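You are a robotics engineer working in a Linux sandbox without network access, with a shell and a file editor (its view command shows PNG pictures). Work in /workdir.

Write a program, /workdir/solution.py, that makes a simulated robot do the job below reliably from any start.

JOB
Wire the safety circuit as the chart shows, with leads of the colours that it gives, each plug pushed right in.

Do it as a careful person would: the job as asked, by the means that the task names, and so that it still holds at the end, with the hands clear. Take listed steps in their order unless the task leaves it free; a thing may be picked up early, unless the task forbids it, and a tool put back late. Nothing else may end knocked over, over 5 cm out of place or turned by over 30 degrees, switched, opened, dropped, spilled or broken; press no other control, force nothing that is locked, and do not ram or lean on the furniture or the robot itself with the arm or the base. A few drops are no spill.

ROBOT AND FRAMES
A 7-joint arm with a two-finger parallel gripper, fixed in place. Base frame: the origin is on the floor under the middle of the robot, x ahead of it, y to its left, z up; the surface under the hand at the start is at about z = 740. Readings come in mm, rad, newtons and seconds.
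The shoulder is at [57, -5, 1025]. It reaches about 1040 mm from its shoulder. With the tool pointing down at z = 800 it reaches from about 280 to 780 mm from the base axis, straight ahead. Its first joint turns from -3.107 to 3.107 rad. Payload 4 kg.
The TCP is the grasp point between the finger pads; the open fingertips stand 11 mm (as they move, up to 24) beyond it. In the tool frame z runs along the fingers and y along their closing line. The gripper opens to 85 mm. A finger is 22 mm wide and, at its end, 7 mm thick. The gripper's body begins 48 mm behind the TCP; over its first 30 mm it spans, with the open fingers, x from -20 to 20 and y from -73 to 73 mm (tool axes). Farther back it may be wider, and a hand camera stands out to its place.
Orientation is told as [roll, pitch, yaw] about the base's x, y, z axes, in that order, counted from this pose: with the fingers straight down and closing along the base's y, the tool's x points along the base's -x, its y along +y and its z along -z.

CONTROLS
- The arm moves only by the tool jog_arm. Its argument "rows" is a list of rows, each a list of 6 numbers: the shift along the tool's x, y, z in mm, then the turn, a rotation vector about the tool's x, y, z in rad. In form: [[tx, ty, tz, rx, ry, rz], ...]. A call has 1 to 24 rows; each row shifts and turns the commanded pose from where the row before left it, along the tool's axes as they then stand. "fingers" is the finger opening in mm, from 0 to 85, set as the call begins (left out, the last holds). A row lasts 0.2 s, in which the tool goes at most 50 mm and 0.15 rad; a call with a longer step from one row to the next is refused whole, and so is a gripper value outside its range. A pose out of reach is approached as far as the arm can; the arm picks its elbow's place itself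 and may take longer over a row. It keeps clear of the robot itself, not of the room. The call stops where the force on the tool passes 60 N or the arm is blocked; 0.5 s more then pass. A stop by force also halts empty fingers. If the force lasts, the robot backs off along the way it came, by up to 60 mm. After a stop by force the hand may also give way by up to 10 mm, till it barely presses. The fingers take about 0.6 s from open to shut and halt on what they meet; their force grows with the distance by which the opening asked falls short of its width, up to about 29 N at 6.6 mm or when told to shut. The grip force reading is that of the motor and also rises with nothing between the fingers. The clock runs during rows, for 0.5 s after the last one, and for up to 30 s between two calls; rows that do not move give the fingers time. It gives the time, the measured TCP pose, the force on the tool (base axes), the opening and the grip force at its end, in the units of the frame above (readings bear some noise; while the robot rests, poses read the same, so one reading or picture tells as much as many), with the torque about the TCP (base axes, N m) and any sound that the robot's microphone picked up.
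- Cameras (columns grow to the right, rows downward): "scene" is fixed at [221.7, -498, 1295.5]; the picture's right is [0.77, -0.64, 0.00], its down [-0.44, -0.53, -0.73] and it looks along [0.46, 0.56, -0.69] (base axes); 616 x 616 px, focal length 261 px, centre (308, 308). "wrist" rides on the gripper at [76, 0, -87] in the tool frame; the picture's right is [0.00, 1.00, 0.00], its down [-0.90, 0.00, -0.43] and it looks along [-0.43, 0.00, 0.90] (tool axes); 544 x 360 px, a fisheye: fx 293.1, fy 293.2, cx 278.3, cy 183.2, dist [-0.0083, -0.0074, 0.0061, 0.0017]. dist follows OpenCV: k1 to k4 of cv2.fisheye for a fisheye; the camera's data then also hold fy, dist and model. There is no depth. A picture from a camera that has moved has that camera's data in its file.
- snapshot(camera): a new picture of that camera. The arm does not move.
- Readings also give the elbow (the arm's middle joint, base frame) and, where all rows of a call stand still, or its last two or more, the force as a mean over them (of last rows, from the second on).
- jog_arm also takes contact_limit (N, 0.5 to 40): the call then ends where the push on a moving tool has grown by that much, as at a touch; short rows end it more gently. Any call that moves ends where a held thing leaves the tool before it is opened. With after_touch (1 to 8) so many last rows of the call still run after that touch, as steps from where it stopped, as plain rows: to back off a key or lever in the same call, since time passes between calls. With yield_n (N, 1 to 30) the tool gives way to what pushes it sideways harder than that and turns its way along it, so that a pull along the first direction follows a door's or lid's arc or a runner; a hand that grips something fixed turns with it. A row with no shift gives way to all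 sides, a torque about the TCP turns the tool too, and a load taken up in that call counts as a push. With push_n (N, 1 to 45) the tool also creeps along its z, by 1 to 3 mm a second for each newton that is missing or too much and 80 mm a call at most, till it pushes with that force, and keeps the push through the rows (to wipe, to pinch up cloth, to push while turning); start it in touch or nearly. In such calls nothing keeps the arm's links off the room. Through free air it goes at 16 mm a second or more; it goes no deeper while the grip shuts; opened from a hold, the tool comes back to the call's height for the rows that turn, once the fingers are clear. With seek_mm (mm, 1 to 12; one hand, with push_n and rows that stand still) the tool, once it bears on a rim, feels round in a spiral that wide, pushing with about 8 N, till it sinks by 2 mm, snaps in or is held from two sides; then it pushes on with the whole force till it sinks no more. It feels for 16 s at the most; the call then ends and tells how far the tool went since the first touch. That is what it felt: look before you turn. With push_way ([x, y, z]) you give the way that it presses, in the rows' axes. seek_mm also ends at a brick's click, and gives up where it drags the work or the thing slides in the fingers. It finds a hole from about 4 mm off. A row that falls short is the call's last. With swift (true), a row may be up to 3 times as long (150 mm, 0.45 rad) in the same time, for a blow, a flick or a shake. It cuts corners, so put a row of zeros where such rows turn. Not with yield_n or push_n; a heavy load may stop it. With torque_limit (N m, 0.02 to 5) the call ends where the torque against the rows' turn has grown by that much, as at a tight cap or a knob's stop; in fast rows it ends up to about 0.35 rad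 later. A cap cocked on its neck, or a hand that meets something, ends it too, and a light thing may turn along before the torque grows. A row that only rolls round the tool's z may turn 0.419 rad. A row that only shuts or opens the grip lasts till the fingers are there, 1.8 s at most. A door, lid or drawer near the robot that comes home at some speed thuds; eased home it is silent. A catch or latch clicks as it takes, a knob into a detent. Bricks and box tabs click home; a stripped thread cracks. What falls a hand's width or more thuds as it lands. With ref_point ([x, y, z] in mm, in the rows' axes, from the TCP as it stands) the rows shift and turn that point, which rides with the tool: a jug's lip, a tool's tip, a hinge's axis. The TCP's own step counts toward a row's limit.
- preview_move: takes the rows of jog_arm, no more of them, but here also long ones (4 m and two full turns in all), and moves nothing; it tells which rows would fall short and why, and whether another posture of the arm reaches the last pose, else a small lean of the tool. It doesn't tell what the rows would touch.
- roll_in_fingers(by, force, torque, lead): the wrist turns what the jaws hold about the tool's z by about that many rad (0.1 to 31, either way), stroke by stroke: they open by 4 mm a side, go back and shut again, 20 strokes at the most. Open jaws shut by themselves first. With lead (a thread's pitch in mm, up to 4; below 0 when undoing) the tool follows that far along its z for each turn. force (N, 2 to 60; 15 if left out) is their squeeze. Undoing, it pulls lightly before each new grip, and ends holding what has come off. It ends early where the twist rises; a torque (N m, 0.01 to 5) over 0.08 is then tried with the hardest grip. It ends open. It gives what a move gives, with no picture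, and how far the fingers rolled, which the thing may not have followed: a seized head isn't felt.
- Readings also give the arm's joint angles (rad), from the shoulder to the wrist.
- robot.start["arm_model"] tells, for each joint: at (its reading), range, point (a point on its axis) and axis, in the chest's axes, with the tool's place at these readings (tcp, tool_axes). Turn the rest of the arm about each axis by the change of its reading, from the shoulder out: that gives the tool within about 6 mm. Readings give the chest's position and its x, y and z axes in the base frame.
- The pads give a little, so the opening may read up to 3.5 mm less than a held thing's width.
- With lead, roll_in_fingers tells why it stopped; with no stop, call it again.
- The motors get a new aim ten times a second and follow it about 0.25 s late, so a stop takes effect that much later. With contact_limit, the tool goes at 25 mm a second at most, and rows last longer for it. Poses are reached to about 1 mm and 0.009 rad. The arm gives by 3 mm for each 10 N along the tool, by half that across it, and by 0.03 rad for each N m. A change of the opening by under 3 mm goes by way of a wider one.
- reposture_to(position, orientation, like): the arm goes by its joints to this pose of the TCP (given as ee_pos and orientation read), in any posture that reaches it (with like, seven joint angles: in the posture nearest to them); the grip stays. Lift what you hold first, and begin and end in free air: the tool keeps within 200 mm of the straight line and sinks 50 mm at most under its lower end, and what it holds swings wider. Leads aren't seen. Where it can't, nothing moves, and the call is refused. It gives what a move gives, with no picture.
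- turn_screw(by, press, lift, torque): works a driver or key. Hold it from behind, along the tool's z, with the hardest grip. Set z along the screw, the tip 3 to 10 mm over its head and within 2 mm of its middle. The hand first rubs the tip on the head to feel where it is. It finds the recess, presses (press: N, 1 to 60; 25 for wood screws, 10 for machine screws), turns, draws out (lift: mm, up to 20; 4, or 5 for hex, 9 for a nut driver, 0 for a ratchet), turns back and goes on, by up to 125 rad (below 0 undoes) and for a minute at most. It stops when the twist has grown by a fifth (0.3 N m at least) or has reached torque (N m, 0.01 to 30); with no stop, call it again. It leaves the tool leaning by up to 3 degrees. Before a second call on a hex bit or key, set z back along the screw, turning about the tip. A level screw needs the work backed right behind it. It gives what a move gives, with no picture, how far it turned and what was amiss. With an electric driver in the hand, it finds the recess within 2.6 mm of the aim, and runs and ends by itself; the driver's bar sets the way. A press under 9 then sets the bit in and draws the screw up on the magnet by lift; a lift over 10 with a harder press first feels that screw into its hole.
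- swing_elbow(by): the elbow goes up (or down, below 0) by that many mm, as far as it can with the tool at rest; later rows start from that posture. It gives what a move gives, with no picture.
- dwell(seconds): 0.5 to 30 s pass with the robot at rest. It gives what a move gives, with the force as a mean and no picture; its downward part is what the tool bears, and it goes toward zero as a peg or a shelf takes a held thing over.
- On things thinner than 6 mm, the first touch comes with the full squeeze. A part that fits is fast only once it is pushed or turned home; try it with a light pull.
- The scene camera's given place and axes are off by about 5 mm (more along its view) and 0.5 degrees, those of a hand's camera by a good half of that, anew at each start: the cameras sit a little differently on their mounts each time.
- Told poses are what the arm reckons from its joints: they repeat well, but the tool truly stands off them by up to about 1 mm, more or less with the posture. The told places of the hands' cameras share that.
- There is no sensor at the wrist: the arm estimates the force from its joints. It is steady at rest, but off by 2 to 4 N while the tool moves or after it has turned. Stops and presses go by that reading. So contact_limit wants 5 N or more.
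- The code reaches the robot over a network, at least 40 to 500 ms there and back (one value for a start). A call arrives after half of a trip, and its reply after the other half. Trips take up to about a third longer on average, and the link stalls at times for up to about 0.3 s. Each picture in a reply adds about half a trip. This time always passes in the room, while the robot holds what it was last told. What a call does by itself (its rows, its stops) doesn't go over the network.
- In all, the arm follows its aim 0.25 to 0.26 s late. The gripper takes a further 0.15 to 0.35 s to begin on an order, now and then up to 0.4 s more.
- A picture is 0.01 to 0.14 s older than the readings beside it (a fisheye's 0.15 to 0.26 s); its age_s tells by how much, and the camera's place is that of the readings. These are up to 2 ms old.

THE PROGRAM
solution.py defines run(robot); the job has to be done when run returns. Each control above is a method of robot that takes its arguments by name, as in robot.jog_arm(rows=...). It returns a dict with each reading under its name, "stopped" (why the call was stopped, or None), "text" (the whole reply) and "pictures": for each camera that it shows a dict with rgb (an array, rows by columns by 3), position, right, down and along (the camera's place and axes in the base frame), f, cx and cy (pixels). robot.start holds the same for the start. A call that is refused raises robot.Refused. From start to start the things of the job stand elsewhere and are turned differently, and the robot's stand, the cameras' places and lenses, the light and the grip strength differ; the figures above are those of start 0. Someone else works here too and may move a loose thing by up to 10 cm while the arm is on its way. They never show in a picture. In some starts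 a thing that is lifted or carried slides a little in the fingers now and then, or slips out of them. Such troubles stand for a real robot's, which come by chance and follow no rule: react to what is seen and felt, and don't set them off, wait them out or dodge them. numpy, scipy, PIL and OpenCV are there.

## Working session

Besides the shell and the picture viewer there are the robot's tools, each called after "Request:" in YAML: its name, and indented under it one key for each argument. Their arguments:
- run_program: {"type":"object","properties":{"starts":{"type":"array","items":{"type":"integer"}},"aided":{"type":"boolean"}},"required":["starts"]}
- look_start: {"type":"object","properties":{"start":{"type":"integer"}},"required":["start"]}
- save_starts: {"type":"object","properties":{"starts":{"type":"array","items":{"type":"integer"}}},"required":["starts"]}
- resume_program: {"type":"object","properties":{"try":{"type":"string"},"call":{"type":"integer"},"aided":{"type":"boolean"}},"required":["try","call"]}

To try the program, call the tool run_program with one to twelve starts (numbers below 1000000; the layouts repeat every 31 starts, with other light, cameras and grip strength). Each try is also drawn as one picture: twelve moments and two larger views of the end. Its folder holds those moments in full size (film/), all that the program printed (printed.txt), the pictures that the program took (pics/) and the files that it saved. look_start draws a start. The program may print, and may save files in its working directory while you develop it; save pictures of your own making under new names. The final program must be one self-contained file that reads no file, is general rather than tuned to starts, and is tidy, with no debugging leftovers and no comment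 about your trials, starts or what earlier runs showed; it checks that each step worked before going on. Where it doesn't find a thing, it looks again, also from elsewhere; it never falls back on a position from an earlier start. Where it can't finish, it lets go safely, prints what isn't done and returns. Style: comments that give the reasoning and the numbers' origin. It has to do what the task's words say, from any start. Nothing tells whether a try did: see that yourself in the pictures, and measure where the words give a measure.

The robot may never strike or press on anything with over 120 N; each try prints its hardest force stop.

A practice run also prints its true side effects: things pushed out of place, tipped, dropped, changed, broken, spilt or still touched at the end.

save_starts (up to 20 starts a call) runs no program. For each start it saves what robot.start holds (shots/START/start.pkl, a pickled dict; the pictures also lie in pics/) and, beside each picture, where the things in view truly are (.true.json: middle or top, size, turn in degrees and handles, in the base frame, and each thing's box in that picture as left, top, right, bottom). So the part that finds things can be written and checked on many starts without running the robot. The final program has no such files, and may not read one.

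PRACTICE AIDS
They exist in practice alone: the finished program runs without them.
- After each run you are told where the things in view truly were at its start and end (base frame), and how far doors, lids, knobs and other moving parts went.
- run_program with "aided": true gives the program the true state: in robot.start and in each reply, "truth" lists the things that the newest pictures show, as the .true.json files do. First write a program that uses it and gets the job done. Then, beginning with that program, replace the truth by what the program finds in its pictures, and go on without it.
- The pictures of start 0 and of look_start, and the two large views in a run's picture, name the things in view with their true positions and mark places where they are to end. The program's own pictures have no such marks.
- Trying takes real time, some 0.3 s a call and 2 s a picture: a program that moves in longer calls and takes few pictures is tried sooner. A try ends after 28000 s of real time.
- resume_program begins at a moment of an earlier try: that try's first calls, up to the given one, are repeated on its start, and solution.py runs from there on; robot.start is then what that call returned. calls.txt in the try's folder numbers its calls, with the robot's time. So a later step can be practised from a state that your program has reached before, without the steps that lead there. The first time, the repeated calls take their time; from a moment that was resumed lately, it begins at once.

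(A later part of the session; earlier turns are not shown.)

```bash
cd /workdir && sed -n 850,1250p solution.py
```

```text
        traces = [trace_cable(shot, board, plug, [other for other in plugs if other is not plug])
                  for plug in plugs]

        def link(a, b):
            arrivals, first_half = traces[a]
            cost, points = arrivals.get(plugs[b], (np.inf, None))
            return (cost, points) if cost < 70 else (70, first_half)

        doubts = {pairing: self._earlier_doubt(plugs, pairing)
                  + sum(min(link(a, b)[0], link(b, a)[0]) for a, b in pairing)
                  for pairing in pairings(range(self.count))}
        best = min(doubts, key=doubts.get)
        self.doubts = {pairing: doubt - doubts[best] for pairing, doubt in doubts.items()}
        self.plugs = plugs
        for a, b in best:
            plugs[a].cable, plugs[b].cable = link(a, b)[1], link(b, a)[1]
            plugs[a].twin, plugs[b].twin = plugs[b], plugs[a]

    def plan(self, board):
        """For each wire that is not made yet, the (plug, socket) moves that make it, in order."""
        def effort(left, right, wire):
            total = 0.0
            for plug, socket in zip((left, right), wire):
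                # Only clear evidence is a reason to pull a plug out again.
                total += 50 * (plug.socket not in (None, socket))
                total += (np.linalg.norm(plug.middle - board.sockets[socket]) / 150) ** 2
            # Seen from the plug for the left socket, an untwisted lead bends to the left.
            bend = np.unwrap(bearing(np.diff(left.cable, axis=0).T))
            return total + 2 * (bend[-1] < bend[0])

        options = []
        for order in itertools.permutations(range(self.count)):
            pairs = list(zip(order[::2], order[1::2]))
            leads = [(self.plugs[a], self.plugs[b]) for a, b in pairs]
            cost = sum(effort(*lead, wire) for lead, wire in zip(leads, self.wires))
            options.append((cost + 5 * self.doubts[frozenset(map(frozenset, pairs))], leads))
        plans = {}
        for lead, wire in zip(min(options, key=lambda option: option[0])[1], self.wires):
            moves = [(plug, socket) for plug, socket in zip(lead, wire)
                     if plug.socket != socket or not plug.home]
            # The plug that is ahead in the way of travel goes first, so that the two never cross.
            travel = sum((board.sockets[socket] - plug.middle) @ board.left
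                         for plug, socket in moves)
            if moves:
                plans[wire] = moves if travel > 0 else moves[::-1]
        return plans


# ---------------------------------------------------------------- planning a grasp

# Boxes round what the hand must not touch, as Board.point() counts: least and greatest corner.
OBSTACLES = np.array([
    [(-8, -334, 0), (90, 334, 4)],          # base plate
    [(0, -316, 0), (82, 316, 60)],          # modules
    [(36, 246, 0), (86, 298, 116)],         # stop button
    [(38, 155, 0), (86, 215, 97)],          # gate switch
    [(38, -295, 0), (86, -165, 97)],        # reset button and lamp
    [(95, -335, 0), (300, 335, 100)],       # the chart, which leans back, in two steps
    [(150, -335, 0), (300, 335, 270)]], float)


def hand_hull(gap):
    """Points on the hand's underside, in the tool's axes."""
    def ring(xs, ys, z):
        return [(x, side * y, z) for x in xs for y in ys for side in (1, -1)]

    half = gap / 2
    return np.array(
        ring((-11, 0, 11), (half, half + FINGER_THICKNESS), FINGER_TIP - 13 * (gap / OPEN) ** 2)
        + ring((-13, 0, 13), (half + 14,), 3) + ring((-18, 0, 18), (half + 24, half + 34), -25)
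        + ring((-20, 0, 20), range(13, 74, 20), -48)                    # the gripper's body
        + ring((-54, -38, 38), (0, 20, 40), -73)
        + ring((62,), (0, 25), -90) + ring((85,), (0, 25), -80)         # the camera
        + ring((98,), (0, 25), -100))


def clearance(board, seated, position, axes, gap):
    """The hand's distance from the board, the chart and the seated plugs."""
    plugs = [[(-BARREL_END, SOCKET_LEFT[plug.socket] - PLUG_RADIUS, 0),
              (0, SOCKET_LEFT[plug.socket] + PLUG_RADIUS, SOCKET_HEIGHT + PLUG_RADIUS)]
             for plug in seated]
    boxes = np.concatenate([OBSTACLES, np.reshape(plugs, (-1, 2, 3))])
    points = board.local(position + hand_hull(gap) @ axes.T)[:, None]
    outside = np.maximum(np.maximum(boxes[:, 0] - points, points - boxes[:, 1]), 0)
    return np.linalg.norm(outside, axis=-1).min()


@dataclass
class Grasp:
    position: np.ndarray
    axes: np.ndarray
    opening: float
    crowding: float     # how much of other leads is under or between the fingers, in square mm


def clutter(shots, points):
    """For a level grid of points: which have a lead at them, and which have one over them."""
    def coloured(places, widen=1):
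        """Whether these places have the same colour in all the shots that show them."""
        views = [shot.flatten([cv2.dilate(np.maximum(cover, shot.hidden), np.ones((widen, widen)))
                               for cover in shot.cover.values()],
                              places.reshape(len(places), -1, 3), outside=1.0) for shot in shots]
        return (np.min(views, axis=0) > 0.5).any(axis=0).reshape(places.shape[:-1])

    heights = np.arange(-6, 42, 1.5)
    space = points + heights[:, None, None, None] * UP
    low, high = space[heights < 10], space[heights > 10]
    # Leads that lie side by side line up in the shots just as one that hangs over them would.
    behind = [eye + (high - eye) * (points[0, 0, 2] - eye[2]) / (high[..., 2:] - eye[2])
              for eye in (shot.origin for shot in shots)]
    lined_up = np.all([coloured(places, widen=7) for places in behind], axis=0)
    return coloured(low).any(axis=0), (coloured(high) & ~lined_up).any(axis=0)


def place_fingers(shots, centre, yaw, radius):
    """Where the fingers best come down beside something round that lies along yaw.

    Returns the point midway between them, their opening, and the crowding.
    """
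    cell = 0.5
    along = np.arange(-FINGER_HALF_WIDTH - 1, FINGER_HALF_WIDTH + 2)
    aside = np.arange(0, radius + 18, cell)
    play = np.arange(0.5, 9, cell)[:, None]
    # What is under a finger's outer edge is pushed away; what is farther in gets pinched.
    harm = np.clip(1 - (aside - radius - play) / (FINGER_THICKNESS + 2), 0, 1)
    chosen, crowding = [], 0.0
    for way in (heading(yaw + np.pi / 2), heading(yaw - np.pi / 2)):
        lying, hanging = clutter(shots, grid(centre, heading(yaw), along, way, aside))
        taken = harm @ (hanging | (lying & (aside > radius + 1.5))).sum(axis=0) * cell
        # 5 mm of play is ample for the errors of the picture and of the arm together.
        best = np.argmin(taken + 1.5 * (play[:, 0] - 5) ** 2)
        chosen.append(centre + (radius + play[best]) * way)
        crowding += taken[best]
    return np.mean(chosen, axis=0), np.linalg.norm(chosen[0] - chosen[1]), crowding


def can_face(point, yaw):
    """Whether the last joint's range lets the hand take this yaw over that point."""
    return abs(wrap(yaw - bearing(point))) < 2.2


def over_floor(centre, axes, opening, floor):
    """The TCP's place with the fingertips round centre, but their lowest corner not below floor."""
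    corner = np.abs(axes[2, :2]) @ [FINGER_HALF_WIDTH, opening / 2 + FINGER_THICKNESS]
    beyond = min((centre[2] - floor - corner) / -axes[2, 2], 6)
    return centre - (FINGER_TIP - beyond) * axes[:, 2]


class Hold:
    """Where a plug sits in the tool's axes. The flat pads set it midway and square between them."""

    def __init__(self, plug, position, axes):
        self.colour = plug.colour
        self._place(plug, position, axes)

    def _place(self, plug, position, axes):
        self.middle = (plug.middle - position) @ axes * [1, 0, 1]
        self.axis = unit(plug.axis @ axes * [1, 0, 1])

    def plug_pose(self, position, axes):
        axis = axes @ self.axis
        return Plug(self.colour, position + axes @ self.middle, bearing(axis), np.arcsin(axis[2]))

    @property
    def lean(self):
        """The fingers' lean that has the plug level."""
        return np.arctan2(self.axis[2], self.axis[0])

    def tool_pose(self, tip, yaw):
        """The tool's pose that has the plug level, pointing along yaw, and its pin's end at tip."""
        axes = hand_axes(yaw, self.lean)
        return tip - axes @ (self.middle + (PIN_END - BARREL_MIDDLE) * self.axis), axes

    def check(self, shot, board):
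        """Correct the hold if a shot shows that the plug has slid or swivelled along the pads."""
        expected = self.plug_pose(*shot.tool)
        aside = heading(expected.yaw + np.pi / 2)
        points = grid(expected.at(0), expected.axis, np.arange(-14, 58, 0.6),
                      aside, np.arange(-8, 8.1, 0.8)).reshape(-1, 3)
        pixels, rays = shot.project(points), unit(points - shot.origin)
        own = sample(shot.cover[self.colour], pixels)
        # Deep shade tells nothing about colour.
        weight = np.clip(sample(shot.value, pixels) / 25 - 1, 0, 1)
        weight[behind_board(shot, board, points)] = 0

        def moved(x):
            middle = expected.middle + x[:3] @ [expected.axis, aside, UP]
            return Plug(self.colour, middle, expected.yaw, expected.climb + x[3])

        def misfit(x):
            # A rise looks much like a swivel, but the pads leave little room for it.
            return weight @ (silhouette(moved(x), shot.origin, rays) - own) ** 2 + 3 * x[2] ** 2

        guess = min((np.array([slid, 0, 0, swivel]) for slid in range(-12, 13, 3)
                     for swivel in np.arange(-0.6, 0.8, 0.15)), key=misfit)
        simplex = guess + np.vstack([np.zeros(4), np.diag([1.5, 0.5, 1, 0.08])])
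        fit = minimize(misfit, guess, method="Nelder-Mead",
                       options={"initial_simplex": simplex, "maxfev": 150})
        seen = moved(fit.x)
        inside = weight * silhouette(seen, shot.origin, rays)
        if inside @ own < 0.4 * inside.sum():
            raise Setback("the fingers hold something other than the plug")
        # One picture places the pin to about 1 mm, so only thrice that counts as a slide.
        if (np.linalg.norm(seen.at(PIN_END) - expected.at(PIN_END)) > 3
                and fit.fun < 0.75 * misfit(np.zeros(4))):
            self._place(seen, *shot.tool)


# ---------------------------------------------------------------- the job

class Wiring:
    """Does the job, and knows at any time how far it has got."""

    LEANS = (0.08, 0.16, 0.24, 0.32, 0.4, 0.48)
    REST = np.array([430.0, 0.0, TABLE + 330]), hand_axes(0, 0)     # high over the open table
    CARRY_HEIGHT = 70.0     # of a held plug: over the seated ones and the modules
    OPEN_TABLE = -235.0     # from the board; the loops of made wires end at about -195
    SNAG = 9                # N: more than the force reading's error, less than unplugs a lead
    STAND_OFF = 14.0        # of a held pin from the board, where the camera still sees it
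    RIGHT_IN = 1.5          # how far out a plug may seem in a picture when it is home
    MOST_STEPS = 30         # for one colour, which takes four if all goes well

    def __init__(self, robot):
        self.arm = Arm(robot)
        self.board = None
        self.leads = {}
        self.steps = Counter()
        self.visited = []       # where plugs lay when the hand went for them
        self.pinched = []       # where it went for cables

    @property
    def seated(self):
        return [plug for leads in self.leads.values() for plug in leads.seated]

    @property
    def loose(self):
        return [plug for leads in self.leads.values() for plug in leads.loose]

    # ---- moving and looking

    def travel(self, position, axes, **options):
        """Move through free air, over the top of the board where that is in the way."""
        arm, poses = self.arm, [(position, axes)]
        high = [-np.inf, -np.inf, TABLE + 165]
        yaws = bearing(arm.axes[:, 0]), bearing(axes[:, 0])
        if np.ptp(yaws) > 3:    # the shorter way round would run the last joint into its limit
            self.travel(np.maximum(arm.position, high), hand_axes(np.mean(yaws), 0))
        if self.board:
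            shift = position - arm.position
            turn = Rotation.from_matrix(arm.axes.T @ axes).as_rotvec()
            room = [clearance(self.board, self.seated, arm.position + share * shift,
                              arm.axes @ Rotation.from_rotvec(share * turn).as_matrix(), gap)
                    for share in np.linspace(0, 1, 30)
                    for gap in (arm.gap, options.get("fingers", arm.gap))]
            if min(room) < 12:
                poses[:0] = [(np.maximum(arm.position, high), arm.axes),
                             (np.maximum(position, high), axes)]
        if not arm.follow(poses, wait=1, **options):
            raise Setback("the hand was stopped on its way")

    def view(self, eye, yaw, lean):
        """Take a picture with the camera as near to eye as reach and room allow."""
        axes = hand_axes(yaw, lean)
        position = self.arm.within_reach(eye - axes @ self.arm.camera, axes)
        while self.board and clearance(self.board, self.seated, position, axes, OPEN) < 15:
            position += 5 * UP
        self.travel(position, axes, fingers=OPEN)
        return self.arm.look()

    def views_of(self, point, yaw):
        """Near pictures of something that lies along yaw: from either side, then from above."""
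        if not can_face(point, yaw):
            yaw += np.pi
        aside = heading(yaw + np.pi / 2)
        aside *= np.copysign(1, aside @ (self.arm.position - point))
        # Near the robot, the hand stands more upright, to keep the wrist away from the shoulder.
        upright = np.interp(np.hypot(*point[:2]), [360, 470], [0.25, 0])
        eye = point + 185 * (UP + upright * heading(yaw))
        return [self.view(eye + shift * aside, yaw, 0.25 - upright) for shift in (115, -115, 0)]

    # ---- getting to know the place

    def locate_board(self):
        # With the camera on the board's side, the last joint works in the middle of its range.
        # The half turn to there has to go the way that unwinds it.
        self.arm.move(self.arm.position, hand_axes(np.copysign(np.pi / 2, self.arm.joints[6]), 0))
        for x, y in ((600, 40), (520, -120), (520, 200), (700, 40)):
            first = self.view(np.array([x, y, TABLE + 420.0]), 0, LOOK_DOWN)
            self.board = board = find_board(first, TABLE)
            if board is None:
                continue
            # Views from different sides tell the camera's error apart from the board's place.
            views = ((-90, 200, 0, 0.6), (-110, 60, 0.8, 0.45), (-90, 0, 0, 0.6),
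                     (-110, -60, -0.8, 0.45), (-90, -200, 0, 0.6))
            shots = [self.view(board.point(inward, left, 180), board.yaw + yaw, lean)
                     for inward, left, yaw, lean in views]
            fit = calibrate([first] + shots, board)
            if fit:
                self.board, self.arm.mount_error = fit
                return
        raise GiveUp("the board was not found")

    def learn_wires(self):
        board = self.board
        for inward, left in itertools.product((30, -20), (0, -110, 110)):
            shot = self.view(board.point(inward, left, 400), board.yaw, 0.82)
            if wires := read_chart(shot, board.table):
                break
        else:
            raise GiveUp("the chart could not be read")
        shot = self.view(board.point(-130, 0, 440), board.yaw, 0.3)
        for colour in COLOURS:
            own = [(a, b) for each, a, b in wires if each == colour]
            if own:
                glimpsed = find_plugs(shot, board, colour, [])
                self.leads[colour] = Leads(colour, own, glimpsed[:2 * len(own)])

    def survey(self, leads):
        """Find all plugs of a colour in one picture, and which of them are joined."""
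        board, known, complete = self.board, leads.plugs, 0
        # Shift inward, to the left and up, and turn, from the view that should do.
        for *shift, yaw in ((0, 0, 0, 0), (30, 50, 40, 0), (-50, -50, 40, 0), (-30, 0, 0, 1.2),
                            (-30, 0, 0, -1.2), (0, 170, 90, 0), (0, -170, 90, 0), (-130, 0, 90, 0)):
            spots = [plug.middle for plug in known] or board.sockets[np.ravel(leads.wires)]
            inward, left, _ = board.local(np.array(spots)).T
            # Leads reach about 200 back from their plugs.
            over = [inward.max() - 95, (left.min() + left.max()) / 2, 350]
            eye = board.point(*np.add(over, shift))
            # High up and far to the side, the arm would come near the scene camera's stand.
            eye[1] = np.clip(eye[1], -360, 360)
            shot = self.view(eye, board.yaw + yaw, 0.25)
            for plug in leads.seated:
                rear = plug.at(range(4, 26, 3))
                gone = sample(shot.coloured, shot.project(rear)).mean() < 0.4
                if gone and shot.shows_plainly(rear):
                    plug.socket, plug.home = None, False
            found = leads.seated + find_plugs(shot, board, leads.colour, self.seated)
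            if len(found) >= leads.count:
                leads.update(found[:leads.count], shot, board)
                known, complete = leads.plugs, complete + 1
                if leads.certainty > 8 or complete == 3:
                    return
            else:
                known = leads.plugs + found
        if not complete:
            raise Setback(f"not all {leads.colour} plugs were found")

    def measure(self, plug):
        """Refine a loose plug's pose and support from three near views, and return them."""
        board = self.board
        shots = self.views_of(plug.middle, plug.yaw)
        for shot in reversed(shots):
            found = find_plugs(shot, board, plug.colour, self.seated)
            seen = min(found, key=plug.distance, default=None)
            if seen and seen.distance(plug) < 17:
                break
        else:
            plug.support = 0.0
            return shots
        # One picture leaves open whether it lies flat on the table or hangs on something.
        ray = (shot.origin - seen.middle) / (shot.origin - seen.middle)[2]
        guesses = [Plug(plug.colour, seen.middle + (z - seen.middle[2]) * ray, seen.yaw, climb)
                   for z in board.table + np.arange(PLUG_RADIUS, 50, 3)
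                   for climb in np.arange(-6, 7) / 8]
        fits = [fit_plug(shots, guess, lying_on(board.table))
                for guess in (seen, likeliest(shots, guesses))]
        fit = max(fits, key=lambda each: each.support)
        plug.support = fit.support
        if fit.support > 0.45:
            plug.take_pose(fit)
            # From above, a plug that hangs in a socket looks like one on the table.
            misses = np.linalg.norm(board.sockets + 10 * board.inward - plug.at(PIN_END), axis=1)
            if misses.min() < 8:
                plug.socket = int(misses.argmin())
        return shots

    def inspect(self, plugs, tolerance):
        """See whether these plugs, which are close together, are in their sockets and right in."""
        board = self.board
        left = SOCKET_LEFT[[plug.socket for plug in plugs]].mean()
        outs = dict.fromkeys(plugs)
        for shift in (0, 50, -50):
            shot = self.view(board.point(-35, left + shift, 205), board.yaw, 0.25)
            outs = {plug: protrusion(shot, board, plug.colour, plug.socket) if out is None else out
                    for plug, out in outs.items()}
            if None not in outs.values():
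                break
        for plug, out in outs.items():
            if out is None:
                plug.socket, plug.home = None, False
            else:
                plug.take_pose(seated_plug(board, plug.colour, plug.socket, out))
                plug.home = out < tolerance

    # ---- gripping and letting go

    def least_lean(self, socket):
        """Leaning the fingers ahead draws the wrist back, which far sockets call for."""
        for lean in self.LEANS:
            axes = hand_axes(self.board.yaw, lean)
            position = self.board.sockets[socket] - 19 * self.board.inward - 20 * axes[:, 2]
```

```bash
cd /workdir && sed -n 1250,1640p solution.py
```

```text
            position = self.board.sockets[socket] - 19 * self.board.inward - 20 * axes[:, 2]
            if self.arm.spare_reach(position, axes) > 25:
                break
        return lean

    def plan_grasp(self, shots, centre, yaw, radius, leans):
        """A grasp from above that the arm can reach and has room for, or None."""
        middle, opening, crowding = place_fingers(shots, centre, yaw, radius)
        # A cable is so thin that the fingertips have to go right down to the table.
        floor = self.board.table + (0.8 if radius > CABLE_RADIUS else -1.0)
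        for roll, lean in itertools.product((0, 0.1, -0.1), leans):
            axes = hand_axes(yaw, lean, roll)
            position = over_floor(middle, axes, opening, floor)
            reach = min(self.arm.spare_reach(position + above * UP, axes) for above in (0, 50))
            if (can_face(centre, yaw) and reach > 0
                    and clearance(self.board, self.seated, position, axes, opening) > 2):
                return Grasp(position, axes, opening, crowding)
        return None

    def close_on(self, grasp, radius):
        arm = self.arm
        self.travel(grasp.position + 55 * UP, grasp.axes, fingers=float(grasp.opening))
        arm.settle(grasp.position + 15 * UP, grasp.axes, step=20)
        if not arm.move(grasp.position, grasp.axes, step=5, contact_limit=8):
            if arm.position[2] > grasp.position[2] + 4:
                raise Setback("a finger came down on something")
        elif arm.position[2] > grasp.position[2] + 0.6:
            arm.move(grasp.position, grasp.axes)
        arm.set_fingers(0)
        if not self.holds(radius):
            raise Setback("the fingers did not shut on what they went for")

    def holds(self, radius):
        """The pads give by about 0.6."""
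        return abs(self.arm.gap + 0.6 - 2 * radius) < 1.5

    def let_go(self):
        """Open just enough, for neighbours may be near, and rise clear of everything."""
        arm = self.arm
        arm.set_fingers(min(arm.gap + 10, OPEN))
        rise = self.board.table + MODULE_HEIGHT + FINGER_TIP + 16 - arm.position[2]
        if rise > 0:
            arm.move(arm.position + rise * UP, step=20)

    def visits(self, plug, within):
        """How often the hand has gone for a plug about here."""
        return sum(plug.distance(earlier) < within for earlier in self.visited)

    def take(self, plug, least_lean=0.0):
        """Grip a plug by its barrel. Returns the hold, or None if other things are in the way."""
        arm = self.arm
        shots = self.measure(plug) if plug.socket is None else []
        if plug.socket is not None:
            return self.unplug(plug)
        # What has once left the plug where it was is not tried twice in a row.
        again = self.visits(plug, 5) % 2
        self.visited.append(Plug(plug.colour, plug.middle, plug.yaw))
        if not plug.support and not again:
            raise Setback("the plug is no longer where it was seen")
        # Held level later on, a plug that points up now leaves the fingers with less lean.
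        least_lean += plug.climb - 0.06
        leans = [lean for lean in self.LEANS if lean > least_lean] or self.LEANS[::-1]
        # Beyond 28 the fingers would meet the module before the plug is home.
        grasps = {along: self.plan_grasp(shots, plug.at(along), plug.yaw, PLUG_RADIUS, leans)
                  for along in range(18, 29, 2) if plug.support > 0.45}
        costs = {along: grasp.crowding + abs(along - 24)
                 for along, grasp in grasps.items() if grasp}
        grasp = grasps[min(costs, key=costs.get)] if costs else None
        # 20 square mm are 5 mm of a cable.
        if grasp is None or (grasp.crowding > 20) != again:
            return None
        self.close_on(grasp, PLUG_RADIUS)
        hold = Hold(plug, arm.position, arm.axes)
        # Lifted straight up, the pin would take along a cable that lies across it.
        if place_fingers(shots, plug.at(PIN_END - 11), plug.yaw, PLUG_RADIUS)[2] > 5:
            back = arm.position - 22 * heading(plug.yaw) + 3 * UP
            arm.move(back, step=11, contact_limit=self.SNAG)
        return hold

    def unplug(self, plug):
        """Grip a plug that is in a socket, and draw it out."""
        arm, axes = self.arm, hand_axes(self.board.yaw, self.least_lean(plug.socket))
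        opening = 22    # leaves room to the next plugs, which are 34 away
        position = over_floor(plug.at(22), axes, opening, self.board.table)
        try:
            self.close_on(Grasp(position, axes, opening, 0), PLUG_RADIUS)
        except Setback:
            if arm.gap < 1:
                plug.socket, plug.home = None, False
            raise
        hold = Hold(plug, arm.position, arm.axes)
        self.back_off(hold)
        if not self.holds(PLUG_RADIUS):
            raise Setback("the plug did not come out")
        plug.take_pose(hold.plug_pose(arm.position, arm.axes))
        return hold

    def back_off(self, hold):
        """Draw the held plug straight back until its pin is clear of the board."""
        arm, board = self.arm, self.board
        inward = board.local(hold.plug_pose(arm.position, arm.axes).at(PIN_END))[0]
        if inward > -10:
            arm.move(arm.position - (inward + self.STAND_OFF) * board.inward, step=4)

    # ---- making room

    def free_spot(self, plug):
        """A place on the open table for a plug's middle, near its lead and clear of the others."""
        board = self.board
        near = np.clip(board.local((plug.middle + plug.twin.middle) / 2)[1], -380, 380)
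        spots = np.array([board.point(self.OPEN_TABLE - back, near + shift, PLUG_RADIUS + 1)
                          for back in (0, 20) for shift in range(-100, 101, 10)])
        cost = 0.15 * np.linalg.norm(spots - plug.middle, axis=1)
        for other in self.loose:
            if other is not plug:
                cost += 2 * np.maximum(38 - cKDTree(other.at(range(-20, 90, 5))).query(spots)[0], 0)
            if other is not plug and other.cable is not None:
                cost += np.maximum(20 - cKDTree(other.cable[:32]).query(spots)[0], 0)
        return spots[cost.argmin()]

    def lay_down(self, position, axes, lift):
        """Take what is held back from the board and on to this pose, and let go there.

        The way is low, so that the cable is pushed along and does not fold under.
        """
        arm, board = self.arm, self.board
        raised = arm.position + lift * UP
        back = raised - max(board.local(raised)[0] + 110, 0) * board.inward
        arm.follow([(raised, arm.axes), (back, arm.axes), (position + min(lift, 25) * UP, axes)],
                   step=22, contact_limit=self.SNAG)
        if arm.gap > 1:
            arm.move(np.r_[arm.position[:2], position[2]], step=10, contact_limit=self.SNAG)
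        pose = arm.position, arm.axes
        self.let_go()
        return pose

    def put_aside(self, plug, hold, lift):
        spot = self.free_spot(plug)
        # A plug that sits too steeply in the fingers to be held level lands on one end.
        axes = hand_axes(self.board.yaw, np.clip(hold.lean, -0.2, 0.5))
        spot += abs(axes[2] @ hold.axis) * BARREL_MIDDLE * UP
        plug.take_pose(hold.plug_pose(*self.lay_down(spot - axes @ hold.middle, axes, lift)))

    def pull_clear(self, plug):
        """Pinch a plug's cable where it lies free, and draw the plug out onto the open table."""
        arm, board = self.arm, self.board
        shots = self.views_of(plug.cable[14], bearing(plug.cable[6] - plug.cable[22]))
        options = []
        for index in range(5, 26, 2):
            spine = find_stretch(shots, plug, index, board.table)
            pinched, yaw = spine[1:-1].mean(axis=0), bearing(spine[-1] - spine[0])
            # The fingers pinch a cable as well either way round.
            grasp = self.plan_grasp(shots, pinched, yaw if can_face(pinched, yaw) else yaw + np.pi,
                                    CABLE_RADIUS, (0, *self.LEANS))
            plain = min(sample(np.maximum(shot.cover[plug.colour], shot.hidden),
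                               shot.project(spine)).mean() for shot in shots)
            if grasp and plain > 0.5 and shots[-1].shows_plainly(spine):
                tried = sum(np.linalg.norm((pinched - spot)[:2]) < 15 for spot in self.pinched)
                options.append((grasp.crowding + index + 40 * tried, index, pinched, yaw, grasp))
        if not options:
            raise Setback("neither the plug nor its cable can be gripped")
        _, index, pinched, yaw, grasp = min(options)
        self.pinched.append(pinched)
        behind = CABLE_STEP * index
        goal = self.free_spot(plug) - min(BARREL_MIDDLE + behind, 70) * board.inward
        # A seated twin tethers the cable, which needs some slack to bend.
        for share in np.linspace(1, 0.1, 10):
            shift = share * (goal - pinched) * [1, 1, 0]
            slack = CABLE_LENGTH - behind - np.linalg.norm(pinched + shift - plug.twin.at(0))
            if ((plug.twin.socket is None or slack > 45)
                    and arm.spare_reach(grasp.position + shift, grasp.axes) > 0):
                break
        turn = np.clip(wrap(board.yaw - yaw), -1.5, 1.5)
        self.close_on(grasp, CABLE_RADIUS)
        spin = Rotation.from_rotvec(turn * UP).as_matrix()
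        shift[2] = board.table + 5 - pinched[2]
        self.lay_down(arm.position + shift, spin @ arm.axes, 30)
        laid = pinched + (arm.position - grasp.position) * [1, 1, 0]
        plug.take_pose(Plug(plug.colour, laid + spin @ (plug.middle - pinched), plug.yaw + turn))

    def draw_out(self, plug):
        """Get a plug that cannot be gripped into the open: by its twin or its cable, in turn."""
        twin, visits = plug.twin, self.visits(plug, 25)
        # A seated twin is only taken out again once the cable has been tried twice.
        by_twin = visits % 2 if twin.socket is None else not visits % 3
        way_back = self.board.local(twin.middle)[0] - self.OPEN_TABLE
        if by_twin and way_back > 55 and (hold := self.take(twin)):
            self.put_aside(twin, hold, 30)
        else:
            self.pull_clear(plug)

    def move_away(self, plug):
        if hold := self.take(plug):
            self.put_aside(plug, hold, 12)
        else:
            self.draw_out(plug)

    # ---- plugging in

    def pose_before(self, hold, socket):
        """The tool's pose with the held plug before its socket, if it can go on from there."""
        board, mouth = self.board, self.board.sockets[socket]
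        home = hold.tool_pose(mouth + (PIN_END - BARREL_END) * board.inward, board.yaw)
        if (hold.lean > 0.7 or self.arm.spare_reach(*home) < 0
                or clearance(board, self.seated, *home, self.arm.gap) < 1):
            raise Setback("the plug cannot be pushed home the way that it is held")
        return hold.tool_pose(mouth - self.STAND_OFF * board.inward, board.yaw)

    def carry(self, hold, socket):
        """Lift the held plug over the seated ones, and bring it down in front of its socket."""
        arm, board = self.arm, self.board
        inward, _, height = board.local(hold.plug_pose(arm.position, arm.axes).middle)
        raised = arm.position + (self.CARRY_HEIGHT - height) * UP
        position, axes = self.pose_before(hold, socket)
        poses = [(raised, arm.axes), (raised - max(inward + 47, 0) * board.inward, arm.axes),
                 (position + (self.CARRY_HEIGHT - SOCKET_HEIGHT) * UP, axes), (position, axes)]
        arrived = arm.follow(poses, step=22, wait=1, contact_limit=self.SNAG)
        if not self.holds(PLUG_RADIUS):
            raise Setback("the plug slipped on the way")
        if not arrived:
            raise Setback("the plug snagged on the way")

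    def insert(self, hold, socket):
        """Feel the pin into the socket and push it home. Returns whether a snap was heard."""
        arm, board = self.arm, self.board
        mouth = board.sockets[socket]

        def tip():
            return hold.plug_pose(arm.position, arm.axes).at(PIN_END)

        def depth():
            return (tip() - mouth) @ board.inward

        def press(point):
            arm.move(*hold.tool_pose(point, board.yaw), step=3, wait=2, pressing=True)

        arm.heard = ""
        # The mouth's chamfer takes a pin that is 2 mm off. The height is the least sure.
        for left, up in ((0, 0), (0, 3), (0, -3), (3, 0), (-3, 0), (0, 6), (0, -6)):
            hold.check(arm.look(), board)
            position, axes = self.pose_before(hold, socket)
            offset = left * board.left + up * UP
            arm.settle(position + offset + (self.STAND_OFF - 5) * board.inward, axes)
            # On the face, these 8 mm only bend the arm, with about 15 N; in the hole they take 5 N.
            press(mouth + offset + 8 * board.inward)
            if not self.holds(PLUG_RADIUS):
                return False
            if depth() > 3 and -arm.force @ board.inward < 11:
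                break
            arm.move(position + offset, axes, step=5, wait=1)
        else:
            raise Setback("the pin did not find the socket")
        aim = tip() - depth() * board.inward
        # The arm gives by 7 mm under the 15 N that it takes.
        for beyond in (7, 11, 15):
            press(aim + (PIN_END - BARREL_END + beyond) * board.inward)
            if "snap" in arm.heard or not self.holds(PLUG_RADIUS):
                break
        arm.move(arm.position, arm.axes, pressing=True)
        if "snap" not in arm.heard and depth() < 11:
            raise Setback("the pin did not go in far enough to let go")
        return "snap" in arm.heard

    def plug_in(self, plug, socket):
        arm = self.arm
        hold = self.take(plug, self.least_lean(socket))
        if hold is None:
            self.draw_out(plug)
            return
        try:
            self.carry(hold, socket)
            snapped = self.insert(hold, socket)
        except Setback:
            plug.take_pose(hold.plug_pose(arm.position, arm.axes))
            if arm.gap > 1:
                self.back_off(hold)
                self.put_aside(plug, hold, max(self.board.table + 60 - plug.middle[2], 15))
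            raise
        self.let_go()
        plug.take_pose(seated_plug(self.board, plug.colour, socket))
        # Without the snap, the picture alone has to tell.
        self.inspect([plug], self.RIGHT_IN if snapped else self.RIGHT_IN / 2)

    # ---- the order of work

    def under(self, wire, plug):
        """Whether a loose plug lies inside the loop that this wire will make, or too near it.

        The cable leaves the sockets straight, and then curves in to meet itself 200 from the board.
        """
        inward, left, _ = self.board.local(plug.middle)
        ends = SOCKET_LEFT[list(wire)]
        half_width = np.ptp(ends) * np.interp(-inward, [70, 100, 130, 180], [0.48, 0.41, 0.31, 0.1])
        return inward > -205 and abs(left - ends.mean()) < half_width + 24

    def next_move(self):
        """The plug to handle next and its socket, or None for a socket if it is only in the way.

        Leads that are begun come first, then those whose loops will cover the fewest loose plugs.
        """
        colours = [colour for colour, leads in self.leads.items()
                   if leads.doubts and self.steps[colour] < self.MOST_STEPS]
        plans = {wire: moves for colour in colours
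                 for wire, moves in self.leads[colour].plan(self.board).items()}
        loose = {wire: [plug for plug, _ in moves if plug.socket is None]
                 for wire, moves in plans.items()}

        def covered(wire):
            return [plug for other in plans if other != wire
                    for plug in loose[other] if self.under(wire, plug)]

        def cost(wire):
            rescued = sum(plug in covered(other) for other in plans for plug in loose[wire])
            return len(plans[wire]), len(covered(wire)) - 0.2 * rescued

        if not plans:
            return None
        wire = min(plans, key=cost)
        if covered(wire) and len(plans[wire]) == 2:
            return covered(wire)[0], None
        return plans[wire][0]

    def attempt(self, colour, step, *arguments):
        """Do a step. After a setback, free the hand and return False."""
        try:
            if self.arm.twisted:
                self.travel(*self.REST)
                self.arm.untwist(*self.REST)
            step(*arguments)
            return True
        except Setback as setback:
            print(f"With a {colour} lead, {setback}.")
            self.steps[colour] += 1
            self.let_go()
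            return False

    def wire_up(self):
        """Handle one plug after the other, each after a fresh look at the leads of its colour."""
        fresh = {colour for colour, leads in self.leads.items()
                 if not leads.done and self.attempt(colour, self.survey, leads)}
        while move := self.next_move():
            plug, socket = move
            if plug.colour in fresh:
                fresh.clear()
                self.steps[plug.colour] += 1
                if socket is None:
                    self.attempt(plug.colour, self.move_away, plug)
                else:
                    self.attempt(plug.colour, self.plug_in, plug, socket)
            elif self.attempt(plug.colour, self.survey, self.leads[plug.colour]):
                fresh.add(plug.colour)
            else:
                self.steps[plug.colour] += 5
                if plug.twin.socket is not None:    # which may have dragged it out of sight
                    self.attempt(plug.colour, self.move_away, plug.twin)

    def work(self):
        self.locate_board()
        self.learn_wires()
        for _ in range(3):
            self.wire_up()
            # Later work may have tugged at a plug, so all are looked at again, two by two.
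            for first in range(0, len(SOCKET_NAMES), 2):
                if pair := [plug for plug in self.seated if plug.socket in (first, first + 1)]:
                    self.attempt(pair[0].colour, self.inspect, pair, self.RIGHT_IN)
            if all(leads.done for leads in self.leads.values()):
                break

    def missing(self):
        """The wires that are not made, in words."""
        return [f"{colour} from {SOCKET_NAMES[a]} to {SOCKET_NAMES[b]}"
                for colour, leads in self.leads.items()
                for a, b in (leads.plan(self.board) if leads.doubts else leads.wires)]


def run(robot):
    wiring = Wiring(robot)
    try:
        wiring.work()
    except (GiveUp, Setback, robot.Refused) as reason:
        print(f"Stopped: {reason}.")
    with contextlib.suppress(Setback, robot.Refused):
        if wiring.board:
            wiring.let_go()
        wiring.travel(*wiring.REST)
    if not wiring.leads:
        print("Not done: no wire is made.")
    elif wiring.missing():
        print("Not done:", "; ".join(wiring.missing()))
    else:
        print("All wires are made, and each plug was seen to be right in.")
```

Request:
run_program:
  starts: [64,70]

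```text
start 64: the program ran to its end; ended at 729 s after 433 calls; force stops 0; side effects: none; picture: runs/013_start64/film.png
truly, at the start (base frame, mm): red lead middle [353.0, 510.0, 743.0]; red plug middle [466.0, 490.0, 746.0], turned -110.0 degrees; red plug middle [452.0, 452.0, 746.0], turned -110.0 degrees; red lead middle [410.0, 391.0, 743.0]; red plug middle [524.0, 384.0, 746.0], turned -104.0 degrees; red plug middle [515.0, 345.0, 746.0], turned -104.0 degrees; yellow lead middle [429.0, 230.0, 743.0]; yellow plug middle [536.0, 271.0, 746.0], turned -79.0 degrees; yellow plug middle [544.0, 232.0, 746.0], turned -79.0 degrees; yellow lead middle [411.0, 80.0, 743.0]; yellow plug middle [519.0, 117.0, 746.0], turned -82.0 degrees; yellow plug middle [525.0, 77.0, 746.0], turned -82.0 degrees; blue lead middle [416.0, 0.0, 743.0]; blue plug middle [525.0, 37.0, 746.0], turned -81.0 degrees; blue plug middle [531.0, -2.0, 746.0], turned -81.0 degrees; blue lead middle [414.0, -63.0, 743.0]
truly, at the end (base frame, mm): red lead middle [477.0, 305.0, 783.0]; red plug middle [580.0, 389.0, 774.0], turned -90.0 degrees; red plug middle [580.0, 219.0, 774.0], turned -90.0 degrees; red lead middle [481.0, 255.0, 778.0]; red plug middle [580.0, 355.0, 774.0], turned -90.0 degrees; red plug middle [580.0, 151.0, 774.0], turned -90.0 degrees; yellow lead middle [480.0, 251.0, 769.0]; yellow plug middle [580.0, 302.0, 774.0], turned -90.0 degrees; yellow plug middle [580.0, 185.0, 774.0], turned -90.0 degrees; yellow lead middle [478.0, 176.0, 772.0]; yellow plug middle [580.0, 268.0, 774.0], turned -90.0 degrees; yellow plug middle [580.0, 83.0, 774.0], turned -90.0 degrees; blue lead middle [478.0, 26.0, 763.0]; blue plug middle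 [580.0, 117.0, 774.0], turned -90.0 degrees; blue plug middle [580.0, -68.0, 774.0], turned -90.0 degrees; blue lead middle [472.0, -42.0, 757.0]
All wires are made, and each plug was seen to be right in.

start 70: the program ran to its end; ended at 807 s after 439 calls; force stops 0; side effects: none; picture: runs/013_start70/film.png
truly, at the start (base frame, mm): red lead middle [404.0, 497.0, 743.0]; red plug middle [514.0, 466.0, 746.0], turned -116.0 degrees; red plug middle [496.0, 430.0, 746.0], turned -116.0 degrees; red lead middle [432.0, 352.0, 743.0]; red plug middle [544.0, 377.0, 746.0], turned -87.0 degrees; red plug middle [545.0, 338.0, 746.0], turned -87.0 degrees; yellow lead middle [420.0, 267.0, 743.0]; yellow plug middle [530.0, 299.0, 746.0], turned -84.0 degrees; yellow plug middle [534.0, 260.0, 746.0], turned -84.0 degrees; yellow lead middle [380.0, 100.0, 743.0]; yellow plug middle [486.0, 143.0, 746.0], turned -78.0 degrees; yellow plug middle [494.0, 104.0, 746.0], turned -78.0 degrees; blue lead middle [382.0, 34.0, 743.0]; blue plug middle [496.0, 37.0, 746.0], turned -98.0 degrees; blue plug middle [491.0, -2.0, 746.0], turned -98.0 degrees; blue lead middle [398.0, -37.0, 743.0]
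truly, at the end (base frame, mm): red lead middle [477.0, 302.0, 760.0]; red plug middle [580.0, 389.0, 774.0], turned -90.0 degrees; red plug middle [580.0, 219.0, 774.0], turned -90.0 degrees; red lead middle [482.0, 252.0, 762.0]; red plug middle [580.0, 355.0, 774.0], turned -90.0 degrees; red plug middle [580.0, 151.0, 774.0], turned -90.0 degrees; yellow lead middle [472.0, 243.0, 757.0]; yellow plug middle [580.0, 302.0, 774.0], turned -90.0 degrees; yellow plug middle [580.0, 185.0, 774.0], turned -90.0 degrees; yellow lead middle [479.0, 177.0, 762.0]; yellow plug middle [580.0, 268.0, 774.0], turned -90.0 degrees; yellow plug middle [580.0, 83.0, 774.0], turned -90.0 degrees; blue lead middle [478.0, 24.0, 763.0]; blue plug middle [580.0, 117.0, 774.0], turned -90.0 degrees; blue plug middle [580.0, -68.0, 774.0], turned -90.0 degrees; blue lead middle [472.0, -43.0, 758.0]
All wires are made, and each plug was seen to be right in.
```

View /workdir/runs/013_start64/film.png

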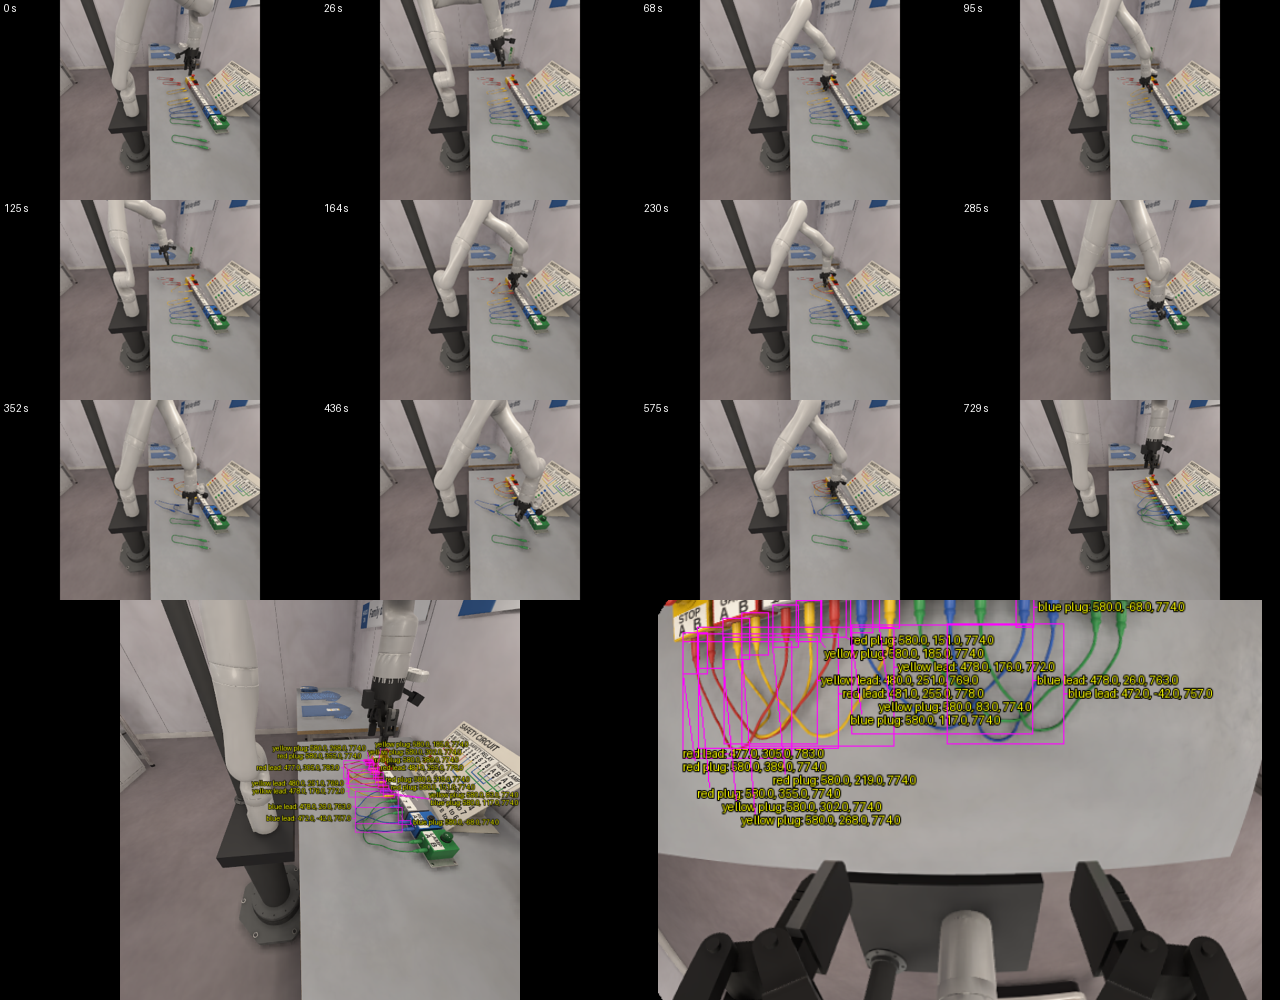

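```bash
cd /workdir && ls runs/013_start64 runs/013_start64/film && ls runs/013_start64/pics | tail -8 && cat runs/013_start64/pics/$(ls runs/013_start64/pics | grep json | tail -1) && cat ends.py && cat dev.py && tail -5 runs/013_start64/calls.txt | cut -c1-300
```

```text
runs/013_start64:
calls.txt
film
film.png
pics
printed.txt
solution.py

runs/013_start64/film:
00_0s.png
01_26s.png
02_68s.png
03_95s.png
04_125s.png
05_164s.png
06_230s.png
07_285s.png
08_352s.png
09_436s.png
10_575s.png
11_729s.png
471_wrist.json
471_wrist.png
473_wrist.json
473_wrist.png
475_wrist.json
475_wrist.png
477_wrist.json
477_wrist.png
{"position": [555.6, -171.6, 944.1], "right": [0.0, -1.0, 0.0027], "down": [-0.982, 0.0005, 0.1888], "along": [-0.1888, -0.0026, -0.982], "f": 293.1, "cx": 278.3, "cy": 183.2, "fy": 293.2, "dist": [-0.0083, -0.0074, 0.0061, 0.0017], "model": "fisheye", "age_s": 0.207}# python ends.py PREFIX colour : the survey pictures with 2 plugs of that colour seated (first lead done) for each run
from dev import *
L=[]
for d in sorted(glob.glob('runs/'+sys.argv[1]+'*'),key=lambda d:int(d.split('start')[1])):
    R=rec(d[5:]);log=open(d+'/log.txt').read().splitlines()
    for col in sys.argv[2].split(','):
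        P=[l for l in log if ' PAIR '+col in l and l.count('(None')==2];i=int(P[0][1:].split()[0])
        im=np.array(R[i][2]['pictures']['wrist']['rgb'])[:270,70:470].copy();cv2.putText(im,d.split('_')[1][5:]+':'+str(i),(150,262),0,.6,(255,255,255),2);L.append(im)
sheet(L,4)
import glob,pickle,sys,json
from PIL import Image
for f in sorted(glob.glob('/workdir/src/p*.py')): exec(compile(open(f).read(),f,'exec'))
def dbg(*a): print(*[np.round(x,2).tolist() if isinstance(x,(np.ndarray,float,np.floating)) else x for x in a])
def rec(run):
    out=[];f=open(f'/workdir/runs/{run}/rec.pkl','rb')
    while True:
        try: out.append(pickle.load(f))
        except EOFError: return out
def shots_of(run,err=np.zeros(6),only=None):
    out={};M=[];cam=None
    for i,(n,k,r) in enumerate(rec(run)):
        if 'ee_pos' in r:
            last=r;A=Rotation.from_euler('xyz',r['orientation']).as_matrix()*[-1,1,-1];p=np.array(r['ee_pos'])
            if cam is None: cam=(r['pictures']['wrist']['position']-p)@A
        if n=='snapshot' and k['camera']=='wrist':
            d=r['pictures']['wrist'];C=nearest_rotation([d['right'],d['down'],d['along']]);M.append(C@A)
            if only is not None and i not in only: continue
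            B=C.T@nearest_rotation(np.sum(M,0));s=Shot(d,(p+B@cam,C),(p,B),err);s.truth=r.get('truth');s.gap=last['finger_gap'];out[i]=s
    return out
def calib(run):
    l=[x for x in open(f'/workdir/runs/{run}/log.txt') if ' CAL ' in x][-1];v=eval(l.split(' CAL ')[1]);return Board(v[:3],v[3]),np.array(v[4:])
def sheet(ims,cols,name='v/a.png',scale=1):
    h=max(i.shape[0] for i in ims);w=max(i.shape[1] for i in ims)
    W=np.zeros((h*-(-len(ims)//cols),w*cols,3),np.uint8)
    for k,i in enumerate(ims):
        if i.ndim==2:i=np.dstack([i]*3)
        W[k//cols*h:k//cols*h+i.shape[0],k%cols*w:k%cols*w+i.shape[1]]=np.clip(i,0,255)
    if scale!=1:W=cv2.resize(W,None,fx=scale,fy=scale,interpolation=cv2.INTER_AREA if scale<1 else cv2.INTER_CUBIC)
    Image.fromarray(W).save('/workdir/'+name)
BGR={'red':(255,255,0),'yellow':(255,0,255),'blue':(0,255,255),'green':(255,128,0)}
def draw(s,plugs=(),curves=(),k=2):
    im=cv2.resize(s.rgb,None,fx=k,fy=k,interpolation=cv2.INTER_CUBIC).clip(0,255).astype(np.uint8)
    px=lambda P:np.round((s.project(P)+.5)*k-.5).astype(np.int32)
    for p in plugs:
        for q in px(outline(p,s.origin)[0]): cv2.circle(im,tuple(q.tolist()),1 if k>2 else 0,BGR[p.colour],-1)
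        cv2.circle(im,tuple(px(p.at(PIN_END)).tolist()),2,BGR[p.colour],-1)
    for i,c in enumerate(curves): cv2.polylines(im,[px(c)],False,[(255,255,255),(0,0,0)][i%2],1)
    return im
428 722.7 s snapshot
429 724.8 s jog_arm
430 724.8 s snapshot
431 726.3 s jog_arm
432 728.8 s jog_arm
```

```bash
cd /workdir && cp solution.py v/solution_013.py
```

```text
(no output)
```

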